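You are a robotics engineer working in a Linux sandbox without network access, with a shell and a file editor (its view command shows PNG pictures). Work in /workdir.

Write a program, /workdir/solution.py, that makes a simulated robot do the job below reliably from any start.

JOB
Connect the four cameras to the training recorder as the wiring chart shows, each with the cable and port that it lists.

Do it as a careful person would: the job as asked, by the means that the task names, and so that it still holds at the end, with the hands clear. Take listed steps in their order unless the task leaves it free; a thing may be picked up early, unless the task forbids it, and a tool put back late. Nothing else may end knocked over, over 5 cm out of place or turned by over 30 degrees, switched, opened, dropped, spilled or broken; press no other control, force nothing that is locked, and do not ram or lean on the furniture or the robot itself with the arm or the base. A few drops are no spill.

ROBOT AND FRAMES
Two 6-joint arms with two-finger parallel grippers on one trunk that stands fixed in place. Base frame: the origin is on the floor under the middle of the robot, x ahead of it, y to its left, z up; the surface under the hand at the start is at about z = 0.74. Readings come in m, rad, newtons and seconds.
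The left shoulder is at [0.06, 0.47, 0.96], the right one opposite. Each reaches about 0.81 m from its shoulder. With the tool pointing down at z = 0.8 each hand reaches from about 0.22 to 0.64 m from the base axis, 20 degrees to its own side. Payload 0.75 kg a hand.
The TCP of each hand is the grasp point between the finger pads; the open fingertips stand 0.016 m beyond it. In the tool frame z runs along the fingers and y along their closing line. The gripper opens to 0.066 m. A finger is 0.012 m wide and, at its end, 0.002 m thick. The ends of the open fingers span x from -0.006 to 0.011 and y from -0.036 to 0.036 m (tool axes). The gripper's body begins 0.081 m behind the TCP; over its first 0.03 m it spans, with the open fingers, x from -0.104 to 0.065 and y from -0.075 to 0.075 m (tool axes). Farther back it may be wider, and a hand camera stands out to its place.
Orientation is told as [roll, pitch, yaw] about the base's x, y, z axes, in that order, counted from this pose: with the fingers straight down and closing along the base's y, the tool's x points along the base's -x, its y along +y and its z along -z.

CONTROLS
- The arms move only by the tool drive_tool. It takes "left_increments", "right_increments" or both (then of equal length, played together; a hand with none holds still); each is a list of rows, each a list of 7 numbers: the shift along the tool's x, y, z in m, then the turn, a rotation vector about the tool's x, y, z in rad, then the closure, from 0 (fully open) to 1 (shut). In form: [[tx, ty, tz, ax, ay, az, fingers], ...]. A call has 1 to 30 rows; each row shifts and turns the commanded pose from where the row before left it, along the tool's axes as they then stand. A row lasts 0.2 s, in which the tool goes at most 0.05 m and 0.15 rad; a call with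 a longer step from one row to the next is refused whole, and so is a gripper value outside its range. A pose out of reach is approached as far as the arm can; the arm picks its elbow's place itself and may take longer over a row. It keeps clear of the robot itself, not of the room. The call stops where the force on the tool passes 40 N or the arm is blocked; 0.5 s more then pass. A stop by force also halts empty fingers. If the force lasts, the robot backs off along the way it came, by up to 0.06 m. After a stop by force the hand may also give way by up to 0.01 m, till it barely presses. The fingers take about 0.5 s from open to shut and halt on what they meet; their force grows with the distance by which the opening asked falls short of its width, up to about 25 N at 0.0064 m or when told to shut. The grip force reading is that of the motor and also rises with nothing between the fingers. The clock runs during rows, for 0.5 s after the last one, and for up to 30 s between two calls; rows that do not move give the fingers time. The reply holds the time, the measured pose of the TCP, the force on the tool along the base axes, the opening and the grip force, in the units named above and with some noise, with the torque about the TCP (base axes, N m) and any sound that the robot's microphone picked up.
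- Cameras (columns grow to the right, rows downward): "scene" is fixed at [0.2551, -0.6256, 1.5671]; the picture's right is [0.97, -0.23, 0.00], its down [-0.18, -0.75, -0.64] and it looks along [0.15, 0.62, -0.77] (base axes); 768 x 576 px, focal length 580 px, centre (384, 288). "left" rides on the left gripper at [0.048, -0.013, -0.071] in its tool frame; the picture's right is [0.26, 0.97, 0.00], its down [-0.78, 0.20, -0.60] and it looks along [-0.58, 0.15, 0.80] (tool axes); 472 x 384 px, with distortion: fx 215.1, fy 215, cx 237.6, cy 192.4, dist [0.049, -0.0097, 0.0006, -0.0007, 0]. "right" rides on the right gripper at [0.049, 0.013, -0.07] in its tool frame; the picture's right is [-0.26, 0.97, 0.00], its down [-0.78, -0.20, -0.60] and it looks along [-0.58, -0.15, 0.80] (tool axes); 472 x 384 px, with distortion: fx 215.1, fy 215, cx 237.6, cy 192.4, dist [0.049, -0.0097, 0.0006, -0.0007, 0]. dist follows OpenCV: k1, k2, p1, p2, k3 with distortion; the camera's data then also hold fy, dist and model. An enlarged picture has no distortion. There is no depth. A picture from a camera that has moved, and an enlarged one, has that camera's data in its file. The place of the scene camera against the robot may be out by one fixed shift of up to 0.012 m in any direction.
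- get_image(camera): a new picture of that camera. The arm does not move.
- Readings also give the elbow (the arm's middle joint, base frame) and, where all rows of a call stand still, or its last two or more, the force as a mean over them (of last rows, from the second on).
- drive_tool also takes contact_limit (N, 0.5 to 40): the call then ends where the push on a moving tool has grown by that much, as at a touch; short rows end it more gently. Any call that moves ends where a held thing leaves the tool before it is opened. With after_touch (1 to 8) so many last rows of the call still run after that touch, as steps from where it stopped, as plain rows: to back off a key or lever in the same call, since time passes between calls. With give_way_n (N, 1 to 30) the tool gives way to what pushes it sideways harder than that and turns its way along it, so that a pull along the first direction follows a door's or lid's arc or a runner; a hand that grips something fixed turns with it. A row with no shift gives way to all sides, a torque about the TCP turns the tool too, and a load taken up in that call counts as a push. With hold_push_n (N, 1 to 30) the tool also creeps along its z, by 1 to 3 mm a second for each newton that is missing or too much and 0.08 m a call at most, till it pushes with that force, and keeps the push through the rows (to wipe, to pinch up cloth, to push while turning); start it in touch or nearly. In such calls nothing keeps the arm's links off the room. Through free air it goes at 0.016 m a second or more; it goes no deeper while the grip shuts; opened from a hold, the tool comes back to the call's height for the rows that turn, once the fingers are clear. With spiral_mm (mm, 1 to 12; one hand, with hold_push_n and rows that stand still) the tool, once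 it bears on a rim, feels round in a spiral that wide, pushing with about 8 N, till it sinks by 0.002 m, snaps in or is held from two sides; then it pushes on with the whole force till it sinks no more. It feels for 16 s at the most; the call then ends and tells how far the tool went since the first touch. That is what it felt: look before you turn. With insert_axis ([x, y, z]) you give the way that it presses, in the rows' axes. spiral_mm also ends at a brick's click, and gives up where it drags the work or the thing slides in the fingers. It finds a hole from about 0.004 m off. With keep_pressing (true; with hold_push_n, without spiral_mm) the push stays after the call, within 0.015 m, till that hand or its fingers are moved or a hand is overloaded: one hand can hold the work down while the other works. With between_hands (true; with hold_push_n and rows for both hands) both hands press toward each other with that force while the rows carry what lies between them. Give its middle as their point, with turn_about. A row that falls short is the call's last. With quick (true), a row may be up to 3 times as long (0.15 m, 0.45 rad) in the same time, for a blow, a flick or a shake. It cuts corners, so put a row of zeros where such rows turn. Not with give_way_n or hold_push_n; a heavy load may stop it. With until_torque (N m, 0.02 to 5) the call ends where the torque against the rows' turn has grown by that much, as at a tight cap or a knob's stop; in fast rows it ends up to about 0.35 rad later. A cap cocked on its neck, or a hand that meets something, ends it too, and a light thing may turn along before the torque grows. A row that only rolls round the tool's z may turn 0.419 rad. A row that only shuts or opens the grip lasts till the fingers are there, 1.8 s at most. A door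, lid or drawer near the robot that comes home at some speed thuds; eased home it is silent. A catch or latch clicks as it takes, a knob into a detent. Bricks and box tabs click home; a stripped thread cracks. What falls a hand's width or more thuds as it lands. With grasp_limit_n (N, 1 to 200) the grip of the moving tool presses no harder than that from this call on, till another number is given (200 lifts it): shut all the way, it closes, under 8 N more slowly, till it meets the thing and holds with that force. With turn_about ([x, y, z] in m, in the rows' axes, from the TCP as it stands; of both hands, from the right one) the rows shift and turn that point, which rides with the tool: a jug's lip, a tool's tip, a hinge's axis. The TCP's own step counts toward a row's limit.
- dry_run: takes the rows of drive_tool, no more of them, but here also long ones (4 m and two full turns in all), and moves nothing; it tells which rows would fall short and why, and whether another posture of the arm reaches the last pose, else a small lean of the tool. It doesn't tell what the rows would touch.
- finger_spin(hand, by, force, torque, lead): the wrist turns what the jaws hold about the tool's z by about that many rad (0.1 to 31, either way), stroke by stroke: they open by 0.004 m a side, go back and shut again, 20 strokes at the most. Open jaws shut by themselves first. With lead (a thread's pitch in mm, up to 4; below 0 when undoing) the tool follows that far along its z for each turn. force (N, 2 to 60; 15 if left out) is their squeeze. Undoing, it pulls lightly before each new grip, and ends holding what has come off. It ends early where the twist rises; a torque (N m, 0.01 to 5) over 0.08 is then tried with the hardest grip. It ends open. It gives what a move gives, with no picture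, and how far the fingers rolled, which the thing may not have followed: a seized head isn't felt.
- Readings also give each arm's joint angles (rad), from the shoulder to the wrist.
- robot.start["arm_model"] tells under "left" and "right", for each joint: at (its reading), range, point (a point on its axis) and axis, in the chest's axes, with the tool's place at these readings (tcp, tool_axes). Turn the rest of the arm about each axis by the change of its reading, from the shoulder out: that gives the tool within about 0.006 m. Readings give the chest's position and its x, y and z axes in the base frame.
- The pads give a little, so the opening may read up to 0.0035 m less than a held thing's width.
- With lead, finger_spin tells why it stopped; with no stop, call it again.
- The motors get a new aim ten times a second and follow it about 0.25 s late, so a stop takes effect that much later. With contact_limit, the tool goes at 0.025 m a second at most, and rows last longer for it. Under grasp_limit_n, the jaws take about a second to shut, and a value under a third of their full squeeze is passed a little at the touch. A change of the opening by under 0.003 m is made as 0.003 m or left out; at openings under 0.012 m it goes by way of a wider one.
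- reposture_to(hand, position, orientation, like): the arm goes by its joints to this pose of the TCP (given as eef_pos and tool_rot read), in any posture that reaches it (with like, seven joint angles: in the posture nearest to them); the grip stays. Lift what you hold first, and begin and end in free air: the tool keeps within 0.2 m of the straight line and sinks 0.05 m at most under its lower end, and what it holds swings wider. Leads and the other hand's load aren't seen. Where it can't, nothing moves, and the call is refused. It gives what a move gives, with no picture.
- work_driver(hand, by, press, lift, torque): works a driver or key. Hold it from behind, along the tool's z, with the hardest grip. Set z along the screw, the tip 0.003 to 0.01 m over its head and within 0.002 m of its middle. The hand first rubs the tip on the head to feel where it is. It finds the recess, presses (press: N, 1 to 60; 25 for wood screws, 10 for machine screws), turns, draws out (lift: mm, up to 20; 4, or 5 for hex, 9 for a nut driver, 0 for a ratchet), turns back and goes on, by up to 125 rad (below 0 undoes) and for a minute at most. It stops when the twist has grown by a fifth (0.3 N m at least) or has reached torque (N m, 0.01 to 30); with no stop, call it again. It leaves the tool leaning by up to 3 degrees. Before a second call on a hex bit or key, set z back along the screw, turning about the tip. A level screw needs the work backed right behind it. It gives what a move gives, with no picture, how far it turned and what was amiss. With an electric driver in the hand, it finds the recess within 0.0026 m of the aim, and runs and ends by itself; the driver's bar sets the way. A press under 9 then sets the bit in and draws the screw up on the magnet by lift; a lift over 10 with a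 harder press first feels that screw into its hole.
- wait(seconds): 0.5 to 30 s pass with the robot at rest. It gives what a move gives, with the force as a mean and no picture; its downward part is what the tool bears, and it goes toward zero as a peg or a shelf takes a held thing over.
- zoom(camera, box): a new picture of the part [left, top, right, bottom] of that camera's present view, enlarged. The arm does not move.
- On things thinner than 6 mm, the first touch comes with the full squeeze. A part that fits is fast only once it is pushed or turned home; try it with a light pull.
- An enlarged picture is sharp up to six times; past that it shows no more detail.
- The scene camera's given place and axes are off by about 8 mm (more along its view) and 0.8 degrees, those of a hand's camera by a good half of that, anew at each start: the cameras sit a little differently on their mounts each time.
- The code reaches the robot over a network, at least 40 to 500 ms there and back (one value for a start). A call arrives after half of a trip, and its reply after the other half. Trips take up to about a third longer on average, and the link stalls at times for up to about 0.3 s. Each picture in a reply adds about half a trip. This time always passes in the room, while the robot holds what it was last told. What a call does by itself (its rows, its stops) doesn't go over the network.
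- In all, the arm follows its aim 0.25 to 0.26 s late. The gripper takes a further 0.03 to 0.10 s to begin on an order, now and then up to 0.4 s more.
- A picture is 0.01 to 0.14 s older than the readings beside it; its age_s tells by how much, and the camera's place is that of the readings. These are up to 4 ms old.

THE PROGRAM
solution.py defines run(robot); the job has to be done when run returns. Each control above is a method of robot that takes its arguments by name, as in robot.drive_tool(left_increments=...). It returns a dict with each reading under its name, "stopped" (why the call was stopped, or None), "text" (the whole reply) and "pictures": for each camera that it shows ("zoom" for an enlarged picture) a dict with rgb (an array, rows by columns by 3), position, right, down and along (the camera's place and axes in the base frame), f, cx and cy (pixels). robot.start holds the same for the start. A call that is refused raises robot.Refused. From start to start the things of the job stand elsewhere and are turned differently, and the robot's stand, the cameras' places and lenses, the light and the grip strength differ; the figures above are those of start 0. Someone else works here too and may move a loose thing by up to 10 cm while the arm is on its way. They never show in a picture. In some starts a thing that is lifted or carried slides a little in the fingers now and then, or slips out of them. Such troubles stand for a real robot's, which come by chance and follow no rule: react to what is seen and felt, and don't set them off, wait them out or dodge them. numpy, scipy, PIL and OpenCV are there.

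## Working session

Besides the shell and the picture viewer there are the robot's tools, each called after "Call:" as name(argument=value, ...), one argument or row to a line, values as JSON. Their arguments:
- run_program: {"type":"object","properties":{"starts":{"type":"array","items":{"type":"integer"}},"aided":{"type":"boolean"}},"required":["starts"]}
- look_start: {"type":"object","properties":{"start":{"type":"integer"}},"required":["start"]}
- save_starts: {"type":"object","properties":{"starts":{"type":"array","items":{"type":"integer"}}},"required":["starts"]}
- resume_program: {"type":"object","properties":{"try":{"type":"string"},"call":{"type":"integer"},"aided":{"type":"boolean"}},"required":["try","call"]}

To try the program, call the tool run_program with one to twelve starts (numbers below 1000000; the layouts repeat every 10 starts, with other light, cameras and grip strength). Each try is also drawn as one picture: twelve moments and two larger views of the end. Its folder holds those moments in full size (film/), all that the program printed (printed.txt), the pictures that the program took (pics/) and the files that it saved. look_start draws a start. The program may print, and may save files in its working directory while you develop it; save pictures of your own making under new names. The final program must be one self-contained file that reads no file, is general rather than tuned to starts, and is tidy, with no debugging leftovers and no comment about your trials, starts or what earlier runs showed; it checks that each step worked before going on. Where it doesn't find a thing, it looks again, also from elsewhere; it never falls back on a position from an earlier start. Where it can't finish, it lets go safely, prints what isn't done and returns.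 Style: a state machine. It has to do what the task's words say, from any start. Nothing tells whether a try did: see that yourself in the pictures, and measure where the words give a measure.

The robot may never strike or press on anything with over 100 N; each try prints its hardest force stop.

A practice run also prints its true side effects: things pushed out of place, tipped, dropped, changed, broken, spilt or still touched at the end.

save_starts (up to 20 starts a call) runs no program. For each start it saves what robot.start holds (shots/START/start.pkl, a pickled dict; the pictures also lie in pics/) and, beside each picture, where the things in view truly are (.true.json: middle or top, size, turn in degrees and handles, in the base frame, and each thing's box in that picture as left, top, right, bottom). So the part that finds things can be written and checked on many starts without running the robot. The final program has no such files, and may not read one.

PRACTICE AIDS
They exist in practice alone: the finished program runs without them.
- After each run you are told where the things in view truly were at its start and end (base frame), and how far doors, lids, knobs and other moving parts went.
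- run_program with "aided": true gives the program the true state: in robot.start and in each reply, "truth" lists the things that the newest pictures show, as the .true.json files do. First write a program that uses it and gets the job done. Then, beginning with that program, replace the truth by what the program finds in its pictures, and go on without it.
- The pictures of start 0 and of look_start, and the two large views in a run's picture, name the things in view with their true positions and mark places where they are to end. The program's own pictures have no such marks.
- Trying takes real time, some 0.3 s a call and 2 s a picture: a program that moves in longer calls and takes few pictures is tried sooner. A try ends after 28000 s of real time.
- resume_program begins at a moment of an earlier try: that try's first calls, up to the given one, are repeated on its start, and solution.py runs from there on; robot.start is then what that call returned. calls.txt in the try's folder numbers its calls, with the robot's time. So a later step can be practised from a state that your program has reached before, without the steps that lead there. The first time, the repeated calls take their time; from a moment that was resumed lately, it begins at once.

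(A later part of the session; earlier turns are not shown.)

Call:
run_program(
  starts=[600,601,602,603,604,605,606,607,608,609,610,611],
)

```text
start 600: the program ran to its end; ended at 932 s after 575 calls; force stops 5, the hardest at 64 N; side effects: none; picture: runs/078_start600/film.png
truly, at the start (base frame, m): red network cable middle [0.344, 0.314, 0.743]; red plug middle [0.255, 0.158, 0.745], turned 163.0 degrees; red plug middle [0.3, 0.13, 0.745], turned 163.0 degrees; green network cable middle [0.372, -0.231, 0.743]; green plug middle [0.349, -0.048, 0.745], turned -2.0 degrees; green plug middle [0.397, -0.049, 0.745], turned -2.0 degrees; orange network cable middle [0.412, 0.3, 0.745]; orange plug middle [0.391, 0.109, 0.745], turned 179.0 degrees; orange plug middle [0.431, 0.128, 0.745], turned 174.0 degrees; purple network cable middle [0.288, -0.235, 0.743]; purple plug middle [0.254, -0.055, 0.745], turned 4.0 degrees; purple plug middle [0.302, -0.051, 0.745], turned 4.0 degrees
truly, at the end (base frame, m): red network cable middle [0.303, 0.136, 0.756]; red plug middle [0.457, -0.058, 0.772], turned -91.0 degrees; red plug middle [0.457, 0.33, 0.772], turned -89.0 degrees; green network cable middle [0.282, 0.082, 0.752]; green plug middle [0.457, 0.195, 0.772], turned -89.0 degrees; green plug middle [0.457, 0.014, 0.772], turned -89.0 degrees; orange network cable middle [0.279, -0.194, 0.752]; orange plug middle [0.457, -0.275, 0.772], turned -91.0 degrees; orange plug middle [0.457, -0.094, 0.772], turned -90.0 degrees; purple network cable middle [0.312, -0.188, 0.754]; purple plug middle [0.457, -0.022, 0.772], turned -91.0 degrees; purple plug middle [0.457, -0.41, 0.772], turned -91.0 degrees

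start 601: the program ran to its end; ended at 1354 s after 872 calls; force stops 0; side effects: none; picture: runs/078_start601/film.png
truly, at the start (base frame, m): red network cable middle [0.252, 0.33, 0.743]; red plug middle [0.213, 0.15, 0.745], turned 175.0 degrees; red plug middle [0.26, 0.146, 0.745], turned 175.0 degrees; green network cable middle [0.324, -0.177, 0.744]; green plug middle [0.292, 0.003, 0.745], turned 5.0 degrees; green plug middle [0.34, 0.008, 0.745], turned 2.0 degrees; orange network cable middle [0.307, 0.268, 0.743]; orange plug middle [0.305, 0.084, 0.745], turned -146.0 degrees; orange plug middle [0.345, 0.11, 0.745], turned -146.0 degrees; purple network cable middle [0.266, -0.307, 0.744]; purple plug middle [0.208, -0.122, 0.745], turned 12.0 degrees; purple plug middle [0.242, -0.141, 0.745], turned 23.0 degrees
truly, at the end (base frame, m): red network cable middle [0.309, 0.193, 0.75]; red plug middle [0.457, -0.007, 0.771], turned -92.0 degrees; red plug middle [0.457, 0.38, 0.772], turned -88.0 degrees; green network cable middle [0.289, 0.156, 0.753]; green plug middle [0.457, 0.245, 0.772], turned -89.0 degrees; green plug middle [0.457, 0.064, 0.772], turned -90.0 degrees; orange network cable middle [0.389, -0.034, 0.766]; orange plug middle [0.457, -0.044, 0.772], turned -90.0 degrees; orange plug middle [0.456, -0.224, 0.772], turned -92.0 degrees; purple network cable middle [0.303, -0.17, 0.751]; purple plug middle [0.457, 0.028, 0.772], turned -89.0 degrees; purple plug middle [0.457, -0.36, 0.772], turned -92.0 degrees

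start 602: the program ran to its end; ended at 979 s after 518 calls; force stops 1, the hardest at 40 N; side effects: none; picture: runs/078_start602/film.png
truly, at the start (base frame, m): red network cable middle [0.287, 0.318, 0.743]; red plug middle [0.202, 0.155, 0.745], turned 160.0 degrees; red plug middle [0.247, 0.139, 0.745], turned 160.0 degrees; green network cable middle [0.392, -0.26, 0.745]; green plug middle [0.335, -0.089, 0.745], turned 15.0 degrees; green plug middle [0.381, -0.077, 0.745], turned 15.0 degrees; orange network cable middle [0.422, 0.315, 0.745]; orange plug middle [0.409, 0.171, 0.753], turned 142.0 degrees; orange plug middle [0.411, 0.127, 0.746], turned 153.0 degrees; purple network cable middle [0.323, -0.302, 0.743]; purple plug middle [0.206, -0.161, 0.745], turned 32.0 degrees; purple plug middle [0.246, -0.135, 0.745], turned 32.0 degrees
truly, at the end (base frame, m): red network cable middle [0.304, 0.187, 0.753]; red plug middle [0.457, -0.008, 0.772], turned -90.0 degrees; red plug middle [0.457, 0.38, 0.772], turned -89.0 degrees; green network cable middle [0.283, 0.119, 0.754]; green plug middle [0.457, 0.245, 0.772], turned -89.0 degrees; green plug middle [0.457, 0.064, 0.772], turned -90.0 degrees; orange network cable middle [0.302, -0.153, 0.753]; orange plug middle [0.457, -0.044, 0.772], turned -90.0 degrees; orange plug middle [0.457, -0.225, 0.772], turned -90.0 degrees; purple network cable middle [0.303, -0.167, 0.753]; purple plug middle [0.456, 0.028, 0.772], turned -88.0 degrees; purple plug middle [0.457, -0.36, 0.772], turned -91.0 degrees

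start 603: the program ran to its end; ended at 1055 s after 653 calls; force stops 0; side effects: none; picture: runs/078_start603/film.png
truly, at the start (base frame, m): red network cable middle [0.259, 0.229, 0.744]; red plug middle [0.221, 0.047, 0.745], turned 176.0 degrees; red plug middle [0.269, 0.046, 0.745], turned 177.0 degrees; green network cable middle [0.324, -0.207, 0.744]; green plug middle [0.359, -0.03, 0.745], turned -15.0 degrees; green plug middle [0.395, -0.035, 0.745], turned -19.0 degrees; orange network cable middle [0.335, 0.279, 0.744]; orange plug middle [0.394, 0.105, 0.745], turned -156.0 degrees; orange plug middle [0.437, 0.125, 0.745], turned -153.0 degrees; purple network cable middle [0.236, -0.256, 0.744]; purple plug middle [0.196, -0.071, 0.745], turned 8.0 degrees; purple plug middle [0.241, -0.078, 0.745], turned 7.0 degrees
truly, at the end (base frame, m): red network cable middle [0.305, 0.186, 0.754]; red plug middle [0.457, -0.008, 0.772], turned -90.0 degrees; red plug middle [0.457, 0.38, 0.772], turned -89.0 degrees; green network cable middle [0.311, 0.073, 0.754]; green plug middle [0.457, 0.244, 0.772], turned -88.0 degrees; green plug middle [0.457, 0.064, 0.772], turned -90.0 degrees; orange network cable middle [0.316, -0.074, 0.754]; orange plug middle [0.457, -0.225, 0.772], turned -91.0 degrees; orange plug middle [0.457, -0.044, 0.772], turned -91.0 degrees; purple network cable middle [0.303, -0.162, 0.753]; purple plug middle [0.456, 0.028, 0.772], turned -89.0 degrees; purple plug middle [0.457, -0.36, 0.772], turned -91.0 degrees; teal t-shirt middle [0.321, -0.736, 0.786], its own corners (two of the hem, then the upper outer ends) [[0.364, -0.638, 0.742], [0.345, -0.67, 0.741], [0.281, -0.64, 0.771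], [0.296, -0.64, 0.744]], the middle of its top edge [0.3, -0.795, 0.819], 12% lying open

start 604: the program ran to its end; ended at 1335 s after 920 calls; force stops 2, the hardest at 40 N; side effects: none; picture: runs/078_start604/film.png
truly, at the start (base frame, m): red network cable middle [0.334, 0.234, 0.743]; red plug middle [0.247, 0.072, 0.745], turned 160.0 degrees; red plug middle [0.292, 0.055, 0.745], turned 160.0 degrees; green network cable middle [0.375, -0.237, 0.744]; green plug middle [0.406, -0.057, 0.745], turned -16.0 degrees; green plug middle [0.454, -0.069, 0.745], turned -18.0 degrees; orange network cable middle [0.483, 0.288, 0.805]; orange plug middle [0.391, 0.163, 0.746], turned 162.0 degrees; orange plug middle [0.436, 0.148, 0.746], turned 161.0 degrees; purple network cable middle [0.281, -0.269, 0.744]; purple plug middle [0.239, -0.085, 0.745], turned 7.0 degrees; purple plug middle [0.283, -0.091, 0.745], turned 5.0 degrees
truly, at the end (base frame, m): red network cable middle [0.304, 0.236, 0.755]; red plug middle [0.457, 0.43, 0.772], turned -90.0 degrees; green network cable middle [0.305, 0.14, 0.754]; green plug middle [0.457, 0.294, 0.772], turned -88.0 degrees; green plug middle [0.457, 0.114, 0.772], turned -89.0 degrees; orange network cable middle [0.332, 0.014, 0.753]; orange plug middle [0.457, -0.174, 0.772], turned -92.0 degrees; orange plug middle [0.457, 0.006, 0.772], turned -91.0 degrees; purple network cable middle [0.303, -0.117, 0.754]; purple plug middle [0.457, -0.31, 0.772], turned -90.0 degrees; teal t-shirt middle [0.321, -0.686, 0.786], its own corners (two of the hem, then the upper outer ends) [[0.364, -0.588, 0.742], [0.345, -0.62, 0.741], [0.281, -0.59, 0.771], [0.296, -0.59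, 0.744]], the middle of its top edge [0.3, -0.745, 0.819], 12% lying open

start 605: the program ran to its end; ended at 1437 s after 753 calls; force stops 5, the hardest at 40 N; side effects: none; picture: runs/078_start605/film.png
truly, at the start (base frame, m): red network cable middle [0.364, 0.34, 0.743]; red plug middle [0.297, 0.169, 0.745], turned 166.0 degrees; red plug middle [0.344, 0.157, 0.745], turned 166.0 degrees; green network cable middle [0.455, -0.222, 0.743]; green plug middle [0.439, -0.039, 0.745], turned -3.0 degrees; green plug middle [0.487, -0.041, 0.745], turned -3.0 degrees; orange network cable middle [0.447, 0.273, 0.743]; orange plug middle [0.401, 0.094, 0.745], turned 173.0 degrees; orange plug middle [0.448, 0.088, 0.745], turned 173.0 degrees; purple network cable middle [0.325, -0.27, 0.743]; purple plug middle [0.35, -0.088, 0.745], turned -16.0 degrees; purple plug middle [0.397, -0.101, 0.745], turned -16.0 degrees
truly, at the end (base frame, m): red network cable middle [0.354, 0.187, 0.754]; red plug middle [0.507, -0.008, 0.772], turned -91.0 degrees; red plug middle [0.507, 0.38, 0.772], turned -89.0 degrees; green network cable middle [0.329, 0.161, 0.751]; green plug middle [0.507, 0.245, 0.772], turned -90.0 degrees; green plug middle [0.507, 0.064, 0.772], turned -91.0 degrees; orange network cable middle [0.329, -0.134, 0.753]; orange plug middle [0.507, -0.225, 0.772], turned -91.0 degrees; orange plug middle [0.507, -0.044, 0.772], turned -88.0 degrees; purple network cable middle [0.353, -0.167, 0.754]; purple plug middle [0.507, 0.028, 0.772], turned -90.0 degrees; purple plug middle [0.507, -0.36, 0.772], turned -91.0 degrees

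start 606: the program ran to its end; ended at 1009 s after 686 calls; force stops 5, the hardest at 40 N; side effects: none; picture: runs/078_start606/film.png
truly, at the start (base frame, m): red network cable middle [0.382, 0.337, 0.743]; red plug middle [0.28, 0.184, 0.745], turned 154.0 degrees; red plug middle [0.323, 0.163, 0.745], turned 154.0 degrees; green network cable middle [0.448, -0.232, 0.743]; green plug middle [0.385, -0.072, 0.745], turned 33.0 degrees; green plug middle [0.425, -0.046, 0.745], turned 33.0 degrees; orange network cable middle [0.317, 0.252, 0.746]; orange plug middle [0.392, 0.085, 0.745], turned -147.0 degrees; orange plug middle [0.432, 0.111, 0.745], turned -147.0 degrees; purple network cable middle [0.271, -0.175, 0.743]; purple plug middle [0.306, 0.006, 0.745], turned -18.0 degrees; purple plug middle [0.351, -0.009, 0.745], turned -18.0 degrees
truly, at the end (base frame, m): red network cable middle [0.354, 0.187, 0.752]; red plug middle [0.506, -0.008, 0.772], turned -91.0 degrees; red plug middle [0.507, 0.38, 0.772], turned -90.0 degrees; green network cable middle [0.331, 0.144, 0.751]; green plug middle [0.507, 0.245, 0.772], turned -88.0 degrees; green plug middle [0.507, 0.064, 0.772], turned -90.0 degrees; orange network cable middle [0.37, -0.045, 0.756]; orange plug middle [0.507, -0.225, 0.772], turned -91.0 degrees; orange plug middle [0.507, -0.044, 0.772], turned -90.0 degrees; purple network cable middle [0.353, -0.165, 0.753]; purple plug middle [0.507, 0.028, 0.772], turned -89.0 degrees; purple plug middle [0.507, -0.36, 0.772], turned -91.0 degrees

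start 607: the program ran to its end; ended at 1273 s after 825 calls; force stops 0; side effects: none; picture: runs/078_start607/film.png
truly, at the start (base frame, m): red network cable middle [0.272, 0.256, 0.743]; red plug middle [0.222, 0.079, 0.745], turned 172.0 degrees; red plug middle [0.27, 0.072, 0.745], turned 172.0 degrees; green network cable middle [0.429, -0.196, 0.743]; green plug middle [0.393, -0.043, 0.745], turned 38.0 degrees; green plug middle [0.431, -0.013, 0.745], turned 38.0 degrees; orange network cable middle [0.412, 0.297, 0.744]; orange plug middle [0.38, 0.119, 0.745], turned 175.0 degrees; orange plug middle [0.428, 0.115, 0.745], turned 175.0 degrees; purple network cable middle [0.259, -0.359, 0.743]; purple plug middle [0.232, -0.177, 0.745], turned 1.0 degrees; purple plug middle [0.28, -0.176, 0.745], turned 1.0 degrees
truly, at the end (base frame, m): red network cable middle [0.327, 0.176, 0.757]; red plug middle [0.457, 0.379, 0.772], turned -88.0 degrees; red plug middle [0.457, -0.008, 0.772], turned -90.0 degrees; green network cable middle [0.419, 0.144, 0.752]; green plug middle [0.457, 0.245, 0.772], turned -91.0 degrees; green plug middle [0.457, 0.064, 0.772], turned -89.0 degrees; orange network cable middle [0.298, -0.099, 0.753]; orange plug middle [0.457, -0.225, 0.772], turned -90.0 degrees; orange plug middle [0.457, -0.044, 0.772], turned -90.0 degrees; purple network cable middle [0.326, -0.172, 0.758]; purple plug middle [0.457, 0.028, 0.772], turned -89.0 degrees; purple plug middle [0.457, -0.36, 0.772], turned -91.0 degrees

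start 608: the program ran to its end; ended at 978 s after 618 calls; force stops 0; side effects: none; picture: runs/078_start608/film.png
truly, at the start (base frame, m): red network cable middle [0.294, 0.218, 0.743]; red plug middle [0.194, 0.064, 0.745], turned 155.0 degrees; red plug middle [0.237, 0.043, 0.745], turned 155.0 degrees; green network cable middle [0.336, -0.179, 0.743]; green plug middle [0.314, 0.004, 0.745], turned -1.0 degrees; green plug middle [0.362, 0.003, 0.745], turned -1.0 degrees; orange network cable middle [0.419, 0.376, 0.744]; orange plug middle [0.373, 0.203, 0.745], turned 164.0 degrees; orange plug middle [0.419, 0.189, 0.745], turned 164.0 degrees; purple network cable middle [0.249, -0.245, 0.743]; purple plug middle [0.253, -0.061, 0.745], turned -9.0 degrees; purple plug middle [0.3, -0.068, 0.745], turned -9.0 degrees
truly, at the end (base frame, m): red network cable middle [0.305, 0.184, 0.752]; red plug middle [0.457, -0.008, 0.772], turned -90.0 degrees; red plug middle [0.457, 0.38, 0.772], turned -89.0 degrees; green network cable middle [0.29, 0.159, 0.755]; green plug middle [0.457, 0.064, 0.772], turned -90.0 degrees; green plug middle [0.457, 0.245, 0.772], turned -90.0 degrees; orange network cable middle [0.281, -0.121, 0.752]; orange plug middle [0.457, -0.225, 0.772], turned -91.0 degrees; orange plug middle [0.457, -0.043, 0.772], turned -92.0 degrees; purple network cable middle [0.303, -0.167, 0.752]; purple plug middle [0.456, 0.027, 0.772], turned -89.0 degrees; purple plug middle [0.457, -0.36, 0.772], turned -91.0 degrees

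start 609: the program ran to its end; ended at 4190 s after 2690 calls; force stops 10, the hardest at 54 N; side effects: none; picture: runs/078_start609/film.png
truly, at the start (base frame, m): red network cable middle [0.222, 0.334, 0.744]; red plug middle [0.227, 0.156, 0.745], turned 173.0 degrees; green network cable middle [0.388, -0.323, 0.743]; green plug middle [0.375, -0.149, 0.745], turned 12.0 degrees; green plug middle [0.422, -0.139, 0.745], turned 12.0 degrees; orange network cable middle [0.32, 0.281, 0.744]; orange plug middle [0.38, 0.107, 0.745], turned -156.0 degrees; orange plug middle [0.422, 0.128, 0.745], turned -152.0 degrees; purple network cable middle [0.282, -0.201, 0.743]; purple plug middle [0.291, -0.017, 0.745], turned -10.0 degrees; purple plug middle [0.338, -0.026, 0.745], turned -10.0 degrees
truly, at the end (base frame, m): red network cable middle [0.415, 0.209, 0.765]; red plug middle [0.457, -0.008, 0.772], turned 90.0 degrees; red plug middle [0.457, 0.38, 0.772], turned -90.0 degrees; green network cable middle [0.292, 0.132, 0.752]; green plug middle [0.456, 0.245, 0.772], turned -89.0 degrees; green plug middle [0.457, 0.064, 0.772], turned -89.0 degrees; orange network cable middle [0.279, -0.128, 0.753]; orange plug middle [0.457, -0.225, 0.772], turned -91.0 degrees; orange plug middle [0.457, -0.044, 0.772], turned -90.0 degrees; purple network cable middle [0.304, -0.167, 0.753]; purple plug middle [0.457, 0.028, 0.772], turned -90.0 degrees; purple plug middle [0.457, -0.36, 0.772], turned -90.0 degrees; teal t-shirt middle [0.321, -0.736, 0.786], its own corners (two of the hem, then the upper outer ends) [[0.364, -0.638, 0.742], [0.346, -0.67, 0.741], [0.281, -0.639, 0.771], [0.296, -0.64, 0.744]], the middle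 of its top edge [0.3, -0.795, 0.819], 12% lying open

start 610: the program ran to its end; ended at 1071 s after 667 calls; force stops 0; side effects: none; picture: runs/078_start610/film.png
truly, at the start (base frame, m): red network cable middle [0.344, 0.314, 0.743]; red plug middle [0.255, 0.158, 0.745], turned 163.0 degrees; red plug middle [0.299, 0.13, 0.745], turned 163.0 degrees; green network cable middle [0.372, -0.231, 0.743]; green plug middle [0.349, -0.048, 0.745], turned -2.0 degrees; green plug middle [0.397, -0.049, 0.745], turned -2.0 degrees; orange network cable middle [0.412, 0.3, 0.745]; orange plug middle [0.391, 0.109, 0.745], turned 179.0 degrees; orange plug middle [0.431, 0.128, 0.745], turned 174.0 degrees; purple network cable middle [0.288, -0.235, 0.743]; purple plug middle [0.254, -0.055, 0.745], turned 4.0 degrees; purple plug middle [0.302, -0.051, 0.745], turned 4.0 degrees
truly, at the end (base frame, m): red network cable middle [0.304, 0.137, 0.755]; red plug middle [0.457, -0.057, 0.772], turned -91.0 degrees; red plug middle [0.457, 0.33, 0.772], turned -89.0 degrees; green network cable middle [0.284, 0.103, 0.754]; green plug middle [0.457, 0.195, 0.772], turned -91.0 degrees; green plug middle [0.457, 0.014, 0.772], turned -90.0 degrees; orange network cable middle [0.279, -0.182, 0.753]; orange plug middle [0.457, -0.275, 0.772], turned -90.0 degrees; orange plug middle [0.456, -0.094, 0.772], turned -90.0 degrees; purple network cable middle [0.304, -0.217, 0.753]; purple plug middle [0.457, -0.022, 0.772], turned -89.0 degrees; purple plug middle [0.457, -0.41, 0.772], turned -91.0 degrees
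Not done: the green cable may still lean on the stand.

start 611: the program ran to its end; ended at 973 s after 646 calls; force stops 0; side effects: none; picture: runs/078_start611/film.png
truly, at the start (base frame, m): red network cable middle [0.252, 0.33, 0.743]; red plug middle [0.213, 0.151, 0.745], turned 175.0 degrees; red plug middle [0.26, 0.146, 0.745], turned 175.0 degrees; green network cable middle [0.324, -0.177, 0.744]; green plug middle [0.292, 0.003, 0.745], turned 5.0 degrees; green plug middle [0.34, 0.008, 0.745], turned 2.0 degrees; orange network cable middle [0.307, 0.268, 0.743]; orange plug middle [0.305, 0.084, 0.745], turned -146.0 degrees; orange plug middle [0.345, 0.11, 0.745], turned -146.0 degrees; purple network cable middle [0.266, -0.307, 0.744]; purple plug middle [0.208, -0.122, 0.745], turned 12.0 degrees; purple plug middle [0.242, -0.141, 0.745], turned 23.0 degrees
truly, at the end (base frame, m): red network cable middle [0.304, 0.181, 0.753]; red plug middle [0.457, 0.38, 0.772], turned -89.0 degrees; green network cable middle [0.279, 0.162, 0.752]; green plug middle [0.457, 0.245, 0.772], turned -89.0 degrees; green plug middle [0.457, 0.064, 0.772], turned -90.0 degrees; orange network cable middle [0.368, -0.034, 0.754]; orange plug middle [0.457, -0.224, 0.772], turned -91.0 degrees; orange plug middle [0.457, -0.044, 0.772], turned -89.0 degrees; purple network cable middle [0.303, -0.167, 0.753]; purple plug middle [0.457, 0.028, 0.772], turned -90.0 degrees; purple plug middle [0.457, -0.359, 0.772], turned -91.0 degrees; teal t-shirt middle [0.321, -0.736, 0.786], its own corners (two of the hem, then the upper outer ends) [[0.364, -0.638, 0.742], [0.346, -0.67, 0.741], [0.281, -0.639, 0.771], [0.296, -0.64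, 0.744]], the middle of its top edge [0.3, -0.795, 0.819], 12% lying open
```

```bash
cd /workdir; for s in 600 601 602 603 604 605 606 607 608 609 610 611; do echo "$s: $(cat runs/078_start$s/printed.txt | head -5) | last pics: $(ls runs/078_start$s/pics | grep png | tail -5 | tr '\n' ' ')"; done; cat dev/mont.py
```

```text
600:  | last pics: 613_zoom.png 616_zoom.png 621_zoom.png 624_zoom.png 627_zoom.png 
601:  | last pics: 916_zoom.png 920_zoom.png 924_zoom.png 927_zoom.png 930_zoom.png 
602:  | last pics: 557_zoom.png 560_zoom.png 564_zoom.png 567_zoom.png 571_zoom.png 
603:  | last pics: 694_zoom.png 697_zoom.png 702_zoom.png 705_zoom.png 708_zoom.png 
604:  | last pics: 964_zoom.png 968_zoom.png 971_zoom.png 974_zoom.png 977_zoom.png 
605:  | last pics: 799_zoom.png 802_zoom.png 806_zoom.png 809_zoom.png 812_zoom.png 
606:  | last pics: 727_zoom.png 730_zoom.png 735_zoom.png 738_zoom.png 741_zoom.png 
607:  | last pics: 870_zoom.png 873_zoom.png 877_zoom.png 880_zoom.png 883_zoom.png 
608:  | last pics: 657_zoom.png 661_zoom.png 665_zoom.png 668_zoom.png 671_zoom.png 
609:  | last pics: 990_zoom.png 992_zoom.png 994_zoom.png 996_zoom.png 998_zoom.png 
610: Not done: the green cable may still lean on the stand. | last pics: 706_zoom.png 710_zoom.png 714_zoom.png 717_zoom.png 720_zoom.png 
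611:  | last pics: 686_zoom.png 689_zoom.png 693_zoom.png 696_zoom.png 699_zoom.png 
import sys, cv2, numpy as np, glob, os
run, cols, px = sys.argv[1], int(sys.argv[2]), int(sys.argv[3])
ims=[]
for n in sys.argv[4:]:
    f=glob.glob(f'/workdir/runs/{run}/pics/{int(n):03d}_*.png')[0]
    im=cv2.imread(f); h=int(px*0.8); im=cv2.resize(im,(px,h),interpolation=cv2.INTER_AREA)
    cv2.putText(im,n,(4,18),0,0.6,(0,255,255),2); ims.append(im)
while len(ims)%cols: ims.append(np.zeros_like(ims[0]))
cv2.imwrite('/tmp/m.png',np.vstack([np.hstack(ims[i:i+cols]) for i in range(0,len(ims),cols)]))
```

View /workdir/runs/078_start610/film.png

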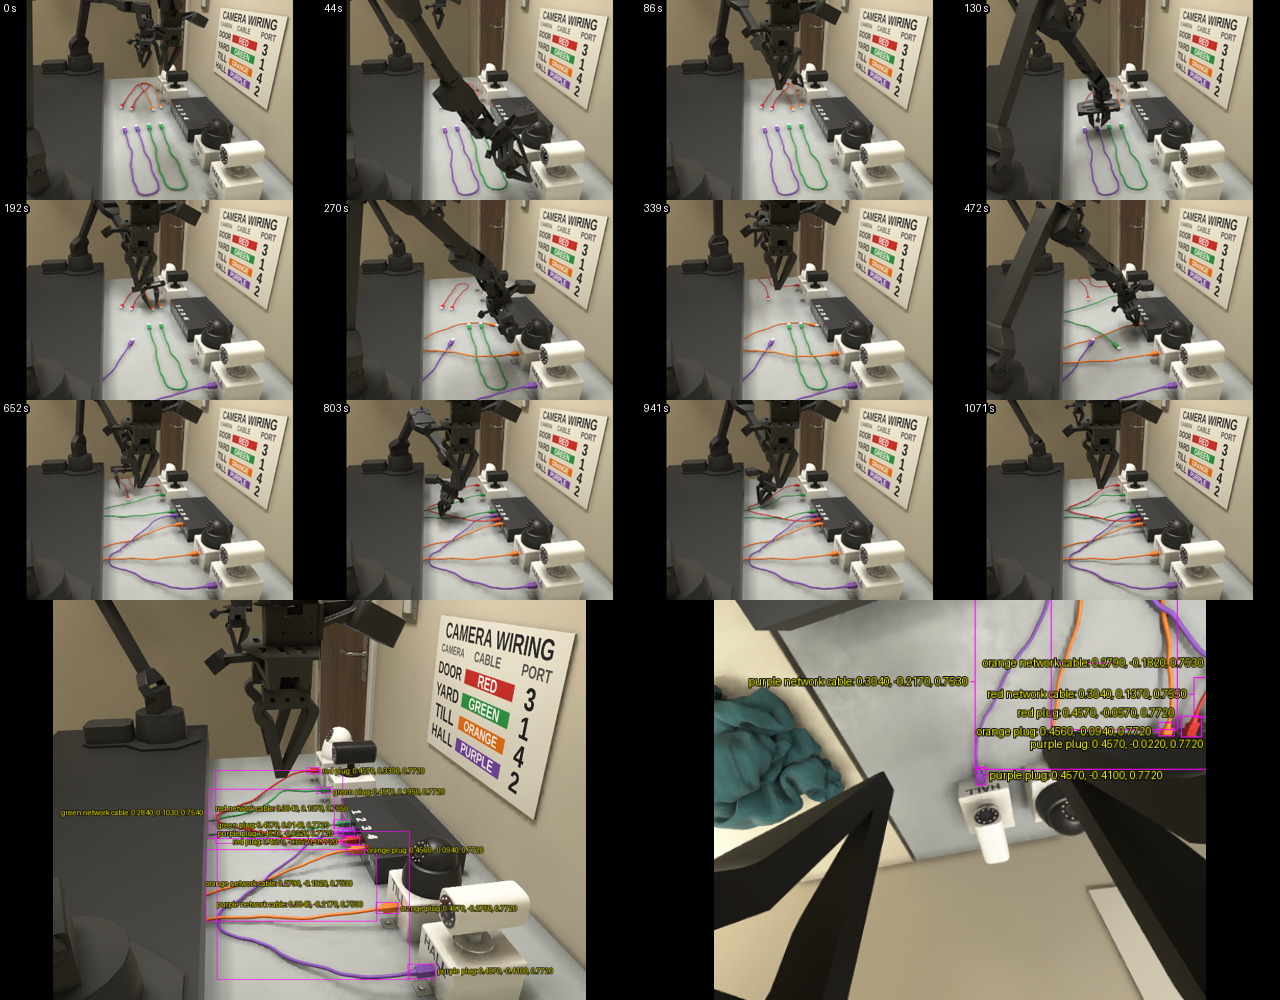

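```bash
cd /workdir && python3 dev/mont.py 078_start604 3 420 964 968 971 974 977 && cp /tmp/m.png /tmp/m604.png && python3 dev/mont.py 078_start611 3 420 686 689 693 696 699 && cp /tmp/m.png /tmp/m611.png && ls runs/078_start610/pics | grep png | tail -32 | tr '\n' ' '; ls runs/078_start609/pics | grep png | sort -n | tail -6 | tr '\n' ' '
```

```text
567_zoom.png 580_zoom.png 582_zoom.png 584_zoom.png 586_zoom.png 601_zoom.png 603_zoom.png 605_zoom.png 607_zoom.png 621_zoom.png 623_zoom.png 625_zoom.png 627_zoom.png 640_zoom.png 642_zoom.png 644_zoom.png 647_zoom.png 660_zoom.png 662_zoom.png 664_zoom.png 666_zoom.png 680_zoom.png 682_zoom.png 684_zoom.png 686_zoom.png 699_zoom.png 703_zoom.png 706_zoom.png 710_zoom.png 714_zoom.png 717_zoom.png 720_zoom.png 2753_zoom.png 2757_zoom.png 2760_zoom.png 2764_zoom.png 2767_zoom.png 2770_zoom.png 
```

View /tmp/m604.png

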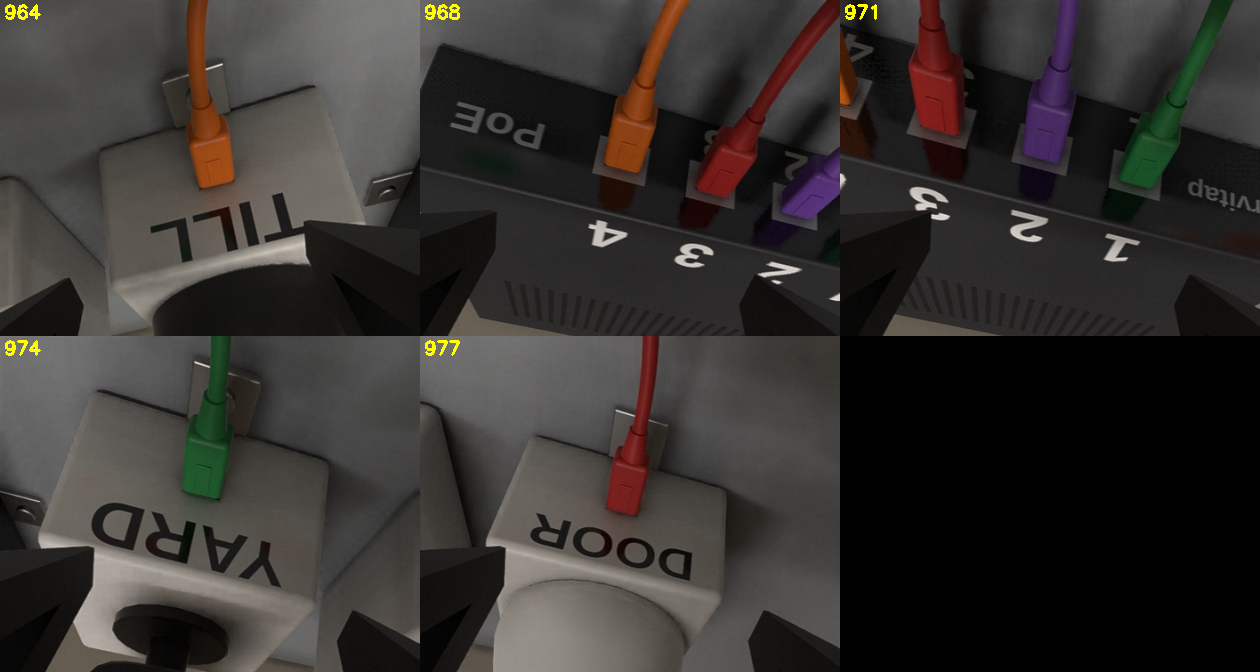

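View /tmp/m611.png

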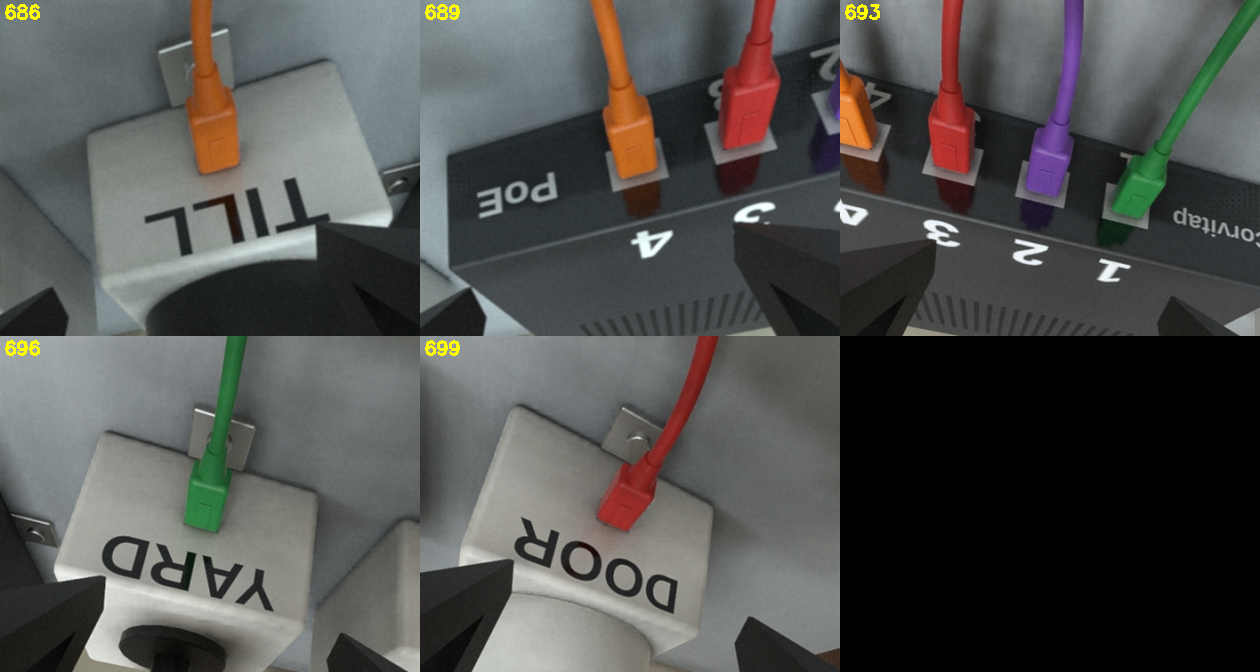

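```bash
cd /workdir && python3 dev/mont.py 078_start610 3 420 680 682 684 686 699 660 && cp /tmp/m.png /tmp/m610.png && python3 dev/mont.py 078_start609 3 420 2753 2757 2760 2764 2767 2770 && cp /tmp/m.png /tmp/m609.png; sed -n '/^def leaning_point/,/^def /p' solution.py | head -50; sed -n '/    def tuck/,$p' solution.py
```

```text
def leaning_point(view, cable):
    """Where the cable shows against the face of the stand, or None."""
    pixels = np.argwhere(vivid(view, cable.pixels(view), 1.2 * VIVID))[:, ::-1]
    points = view.hit(pixels[view.ray(pixels)[:, 0] < 0], STAND_FOOT, X)
    points = points[(np.abs(points - STAND_FOOT - Z * 0.033) < [1, 0.45, 0.034]).all(1)]
    return np.median(points, 0) if len(points) > 15 else None


def leg_pinches(view, cable, hand, apex):
    def tuck(self):
        """Draw a leaning loop off the stand by one of its legs, and let it back, low, into the gap underneath."""
        (cable, apex), self.tucks_left = self.leaning, self.tucks_left - 1
        hand = self.hands[int(apex[1] < 0)]
        view = self.look_down(hand, np.array([STAND_X + 0.08, apex[1], TABLE_Z]))
        ways = leg_pinches(view, cable, hand, apex) if view else []
        if not ways:
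            return self.check_stand
        _, spot, grip = min(ways, key=lambda way: way[0])
        cable.tried.append((spot.t, None))
        pinched = self.pinch_cable(cable, spot, grip)
        if pinched:
            spot, tool = pinched
            away = spot.R[:, 0] * np.sign(spot.R[0, 0])
            dipped = Pose(spot.t + Z * 2 * MM, turn(np.cross(away, Z) * 10 * DEG)) @ tool.shifted(-spot.t)
            hand.relax()
            for backs in ((0.01, 0.02, 0.03, 0.04), np.arange(0.035, -0.001, -0.005)):
                way = [dipped.shifted(away * back) for back in backs]
                hand.move(list(takewhile(lambda pose: hand.can(pose, 0), way)) or [hand.pose])
        self.leave()
        return self.check_stand

    def inspect(self):
        """See that every plug still stands in its socket, all the way in."""
        seen, begun = {}, [socket for socket in self.sockets if socket.begun]
        for socket in sorted(begun, key=lambda s: -s.pose.t[1] * self.hand.sign):
            hand = self.hands[int(socket.pose.t[1] < 0)]
            for pose in islice(hand.close_vantages(socket.pose.t), 0, 12, 3):
                if socket not in seen and self.use(hand).go(pose):
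                    hand.open_to(FULL_OPENING)
                    view = hand.look(socket.pose(BOOT_MIDDLE), 2.0)
                    plugs = {other: standing_plug(view, other) for other in begun if other not in seen}
                    seen.update({other: (view, plug) for other, plug in plugs.items() if plug})
        for socket in begun:
            view, plug = seen.get(socket, (None, None))
            socket.filled, socket.proud = bool(plug), socket.stands_out(plug)
            socket.slack = socket.filled and socket.presses_left > 0 and shows_nose(view, plug)
        if self.picks_left <= 0:
            return self.finish
        if self.not_home:
            return self.retake
        return self.survey if any(cable.open_sockets for cable in self.cables) else self.finish

    def recover(self):
        """After a step that has broken off: let go, and look again."""
        self.picks_left, self.hooks = self.picks_left - 20, []
        for cable in self.cables:
            cable.goal = None
        self.leave()
        if self.picks_left <= 0:
            return self.finish
        first_steps = (self.calibrate, self.read_chart, self.find_devices, self.measure_sockets)
        return self.broken_step if self.broken_step in first_steps else self.survey

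    def finish(self):
        if len(self.cables) < CABLE_COUNT:
            print(f'Not done: only {len(self.cables)} rows of the chart could be read.')
        for socket in self.sockets:
            if socket.proud or not socket.filled:
                print(f'Not done: {socket.name} is not connected.')
        if self.leaning:
            print(f'Not done: the {self.leaning[0].name} cable may still lean on the stand.')
        for hand in self.hands:
            self.park(hand)


def run(robot):
    Job(robot).run()
```

View /tmp/m610.png

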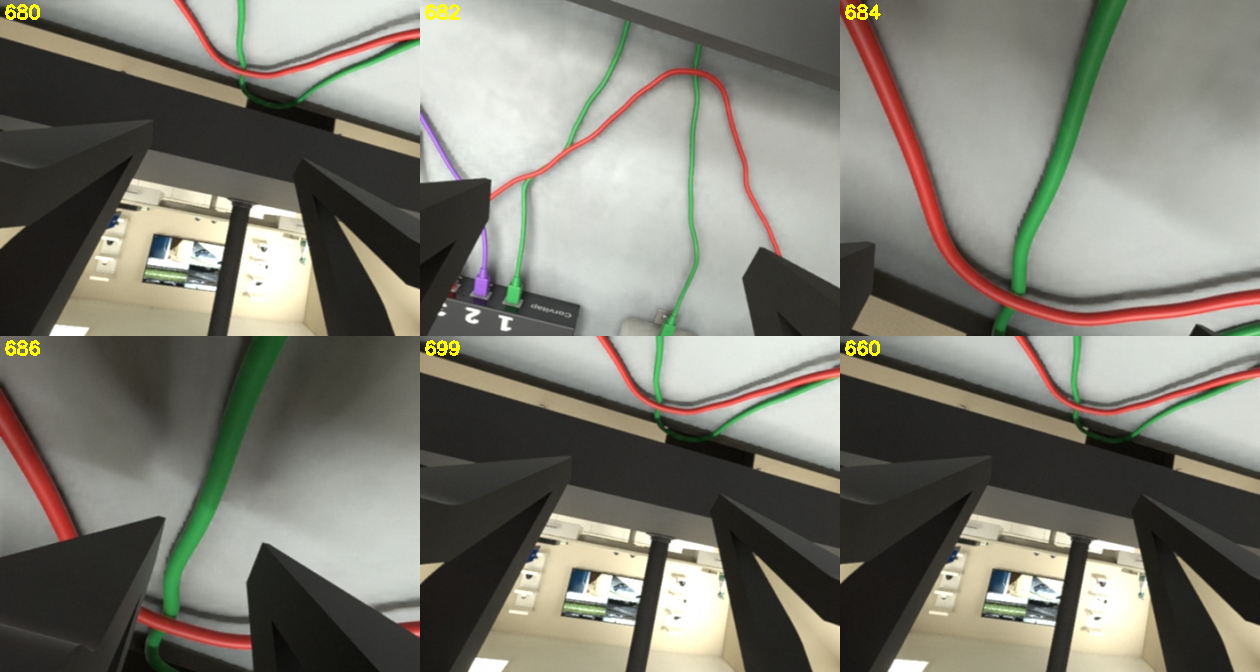

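View /tmp/m609.png

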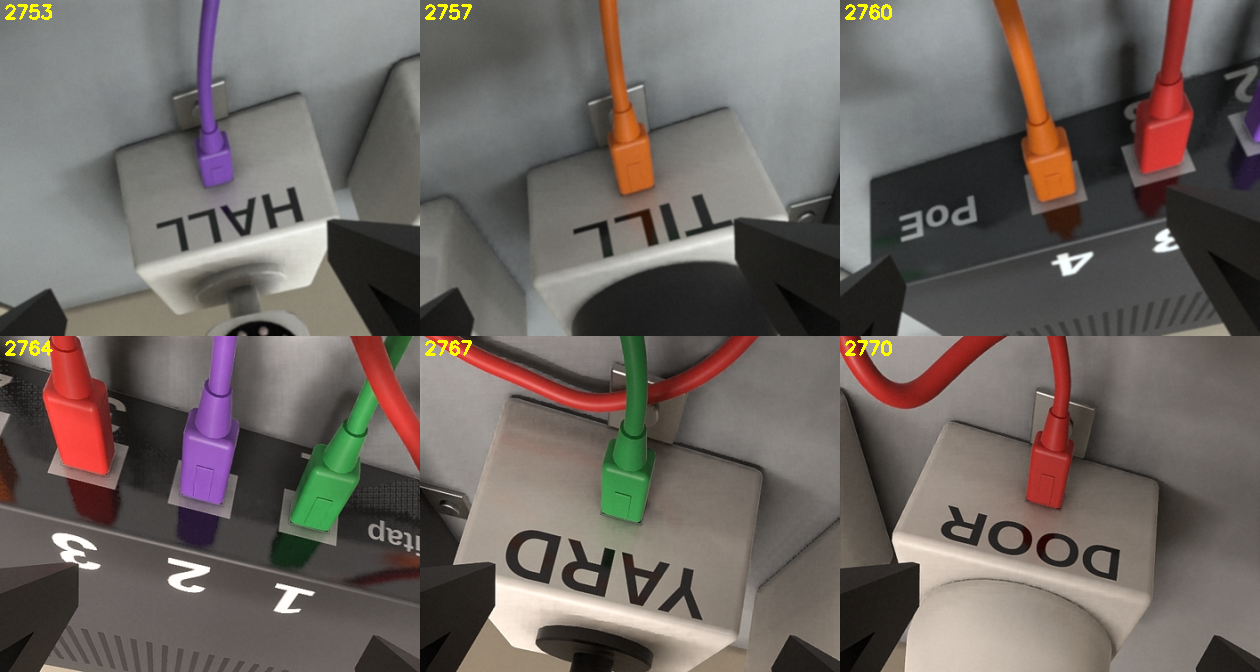

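```bash
cd /workdir && head -c 900 runs/078_start600/calls.txt; echo; for s in 600 601 602 603 604 605 606 607 608 609 610 611; do f=runs/078_start$s/calls.txt; echo "$s: lines $(wc -l <$f) stop $(grep -ci 'stop' $f) thud $(grep -ci 'thud' $f) snap $(grep -ci 'snap\|click' $f) left $(grep -ci 'slip\|leaves\|left the' $f)"; done; grep -i "stop" runs/078_start600/calls.txt | cut -c1-260; ls runs/078_start600
```

```text
1 2.7 s drive_tool
2 4.0 s drive_tool
3 5.7 s drive_tool
4 5.9 s zoom
5 9.5 s drive_tool
6 10.8 s drive_tool
7 13.8 s drive_tool
8 14.0 s zoom
9 18.6 s drive_tool
10 18.8 s zoom
11 23.8 s drive_tool
12 28.4 s drive_tool
13 28.6 s zoom
14 31.9 s drive_tool
15 32.1 s zoom
16 32.6 s zoom
17 35.2 s drive_tool
18 35.5 s zoom
19 35.9 s zoom
20 40.2 s drive_tool
21 42.9 s drive_tool
22 43.1 s zoom
23 43.6 s zoom
24 46.0 s drive_tool
25 46.2 s zoom
26 46.7 s zoom
27 50.5 s drive_tool
28 50.8 s zoom
29 56.7 s drive_tool
30 56.9 s zoom
31 63.3 s drive_tool
32 63.6 s zoom
33 65.3 s drive_tool
34 65.5 s zoom
35 69.0 s drive_tool
36 69.2 s zoom
37 71.5 s drive_tool
38 71.8 s zoom
39 74.1 s drive_tool
40 74.3 s zoom
41 76.5 s drive_tool
42 76.7 s zoom
43 80.8 s drive_tool
44 85.2 s drive_tool
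45 85.4 s zoom
46 87.3 s drive_tool
47 87.5 s zoom
48 91.9 s drive_tool
49 92.1 s zoom
50 96.0 s drive_tool
51
600: lines 575 stop 0 thud 0 snap 0 left 0
601: lines 872 stop 0 thud 0 snap 0 left 0
602: lines 518 stop 0 thud 0 snap 0 left 0
603: lines 653 stop 0 thud 0 snap 0 left 0
604: lines 920 stop 0 thud 0 snap 0 left 0
605: lines 753 stop 0 thud 0 snap 0 left 0
606: lines 686 stop 0 thud 0 snap 0 left 0
607: lines 825 stop 0 thud 0 snap 0 left 0
608: lines 618 stop 0 thud 0 snap 0 left 0
609: lines 2690 stop 0 thud 0 snap 0 left 0
610: lines 667 stop 0 thud 0 snap 0 left 0
611: lines 646 stop 0 thud 0 snap 0 left 0
calls.txt
film
film.png
pics
printed.txt
solution.py
```

```bash
cd /workdir && cmp solution.py dev/solution_b078.py && cmp solution.py runs/078_start611/solution.py && echo same; grep -n "#" solution.py | grep -v "# ------" | head -20; grep -n -i "trial\|start [0-9]\|debug\|open(\|imwrite\|pickle\|truth" solution.py | head; sed -n 1,30p solution.py
```

```text
same
518:# A plug's frame lies where its boot meets its clear nose: x to the nose, z to the latch.
715:# A socket's frame lies in the middle of its mouth: x into it, z up.
466:    spread holds how far (m, rad; own axes) the truth is likely to be from the prior."""
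"""Wire the cameras to the recorder as the wall chart shows."""
from itertools import combinations, islice, permutations, product, takewhile

import cv2
import numpy as np
from scipy.linalg import block_diag
from scipy.ndimage import gaussian_filter1d, map_coordinates
from scipy.sparse.csgraph import dijkstra, minimum_spanning_tree
from scipy.spatial import cKDTree
from scipy.spatial.transform import Rotation

MM = 1e-3
DEG = np.pi / 180
X, Y, Z = np.eye(3)
TABLE_Z = 0.74
FINGERS_DOWN = np.diag([-1.0, 1.0, -1.0])


# ---------------------------------------------------------------- geometry

def turn(vector):
    return cv2.Rodrigues(np.asarray(vector, float))[0]


def turn_vector(matrix):
    return Rotation.from_matrix(matrix).as_rotvec()


def unit(vectors):
    return vectors / (np.linalg.norm(vectors, axis=-1, keepdims=True) + 1e-12)
```

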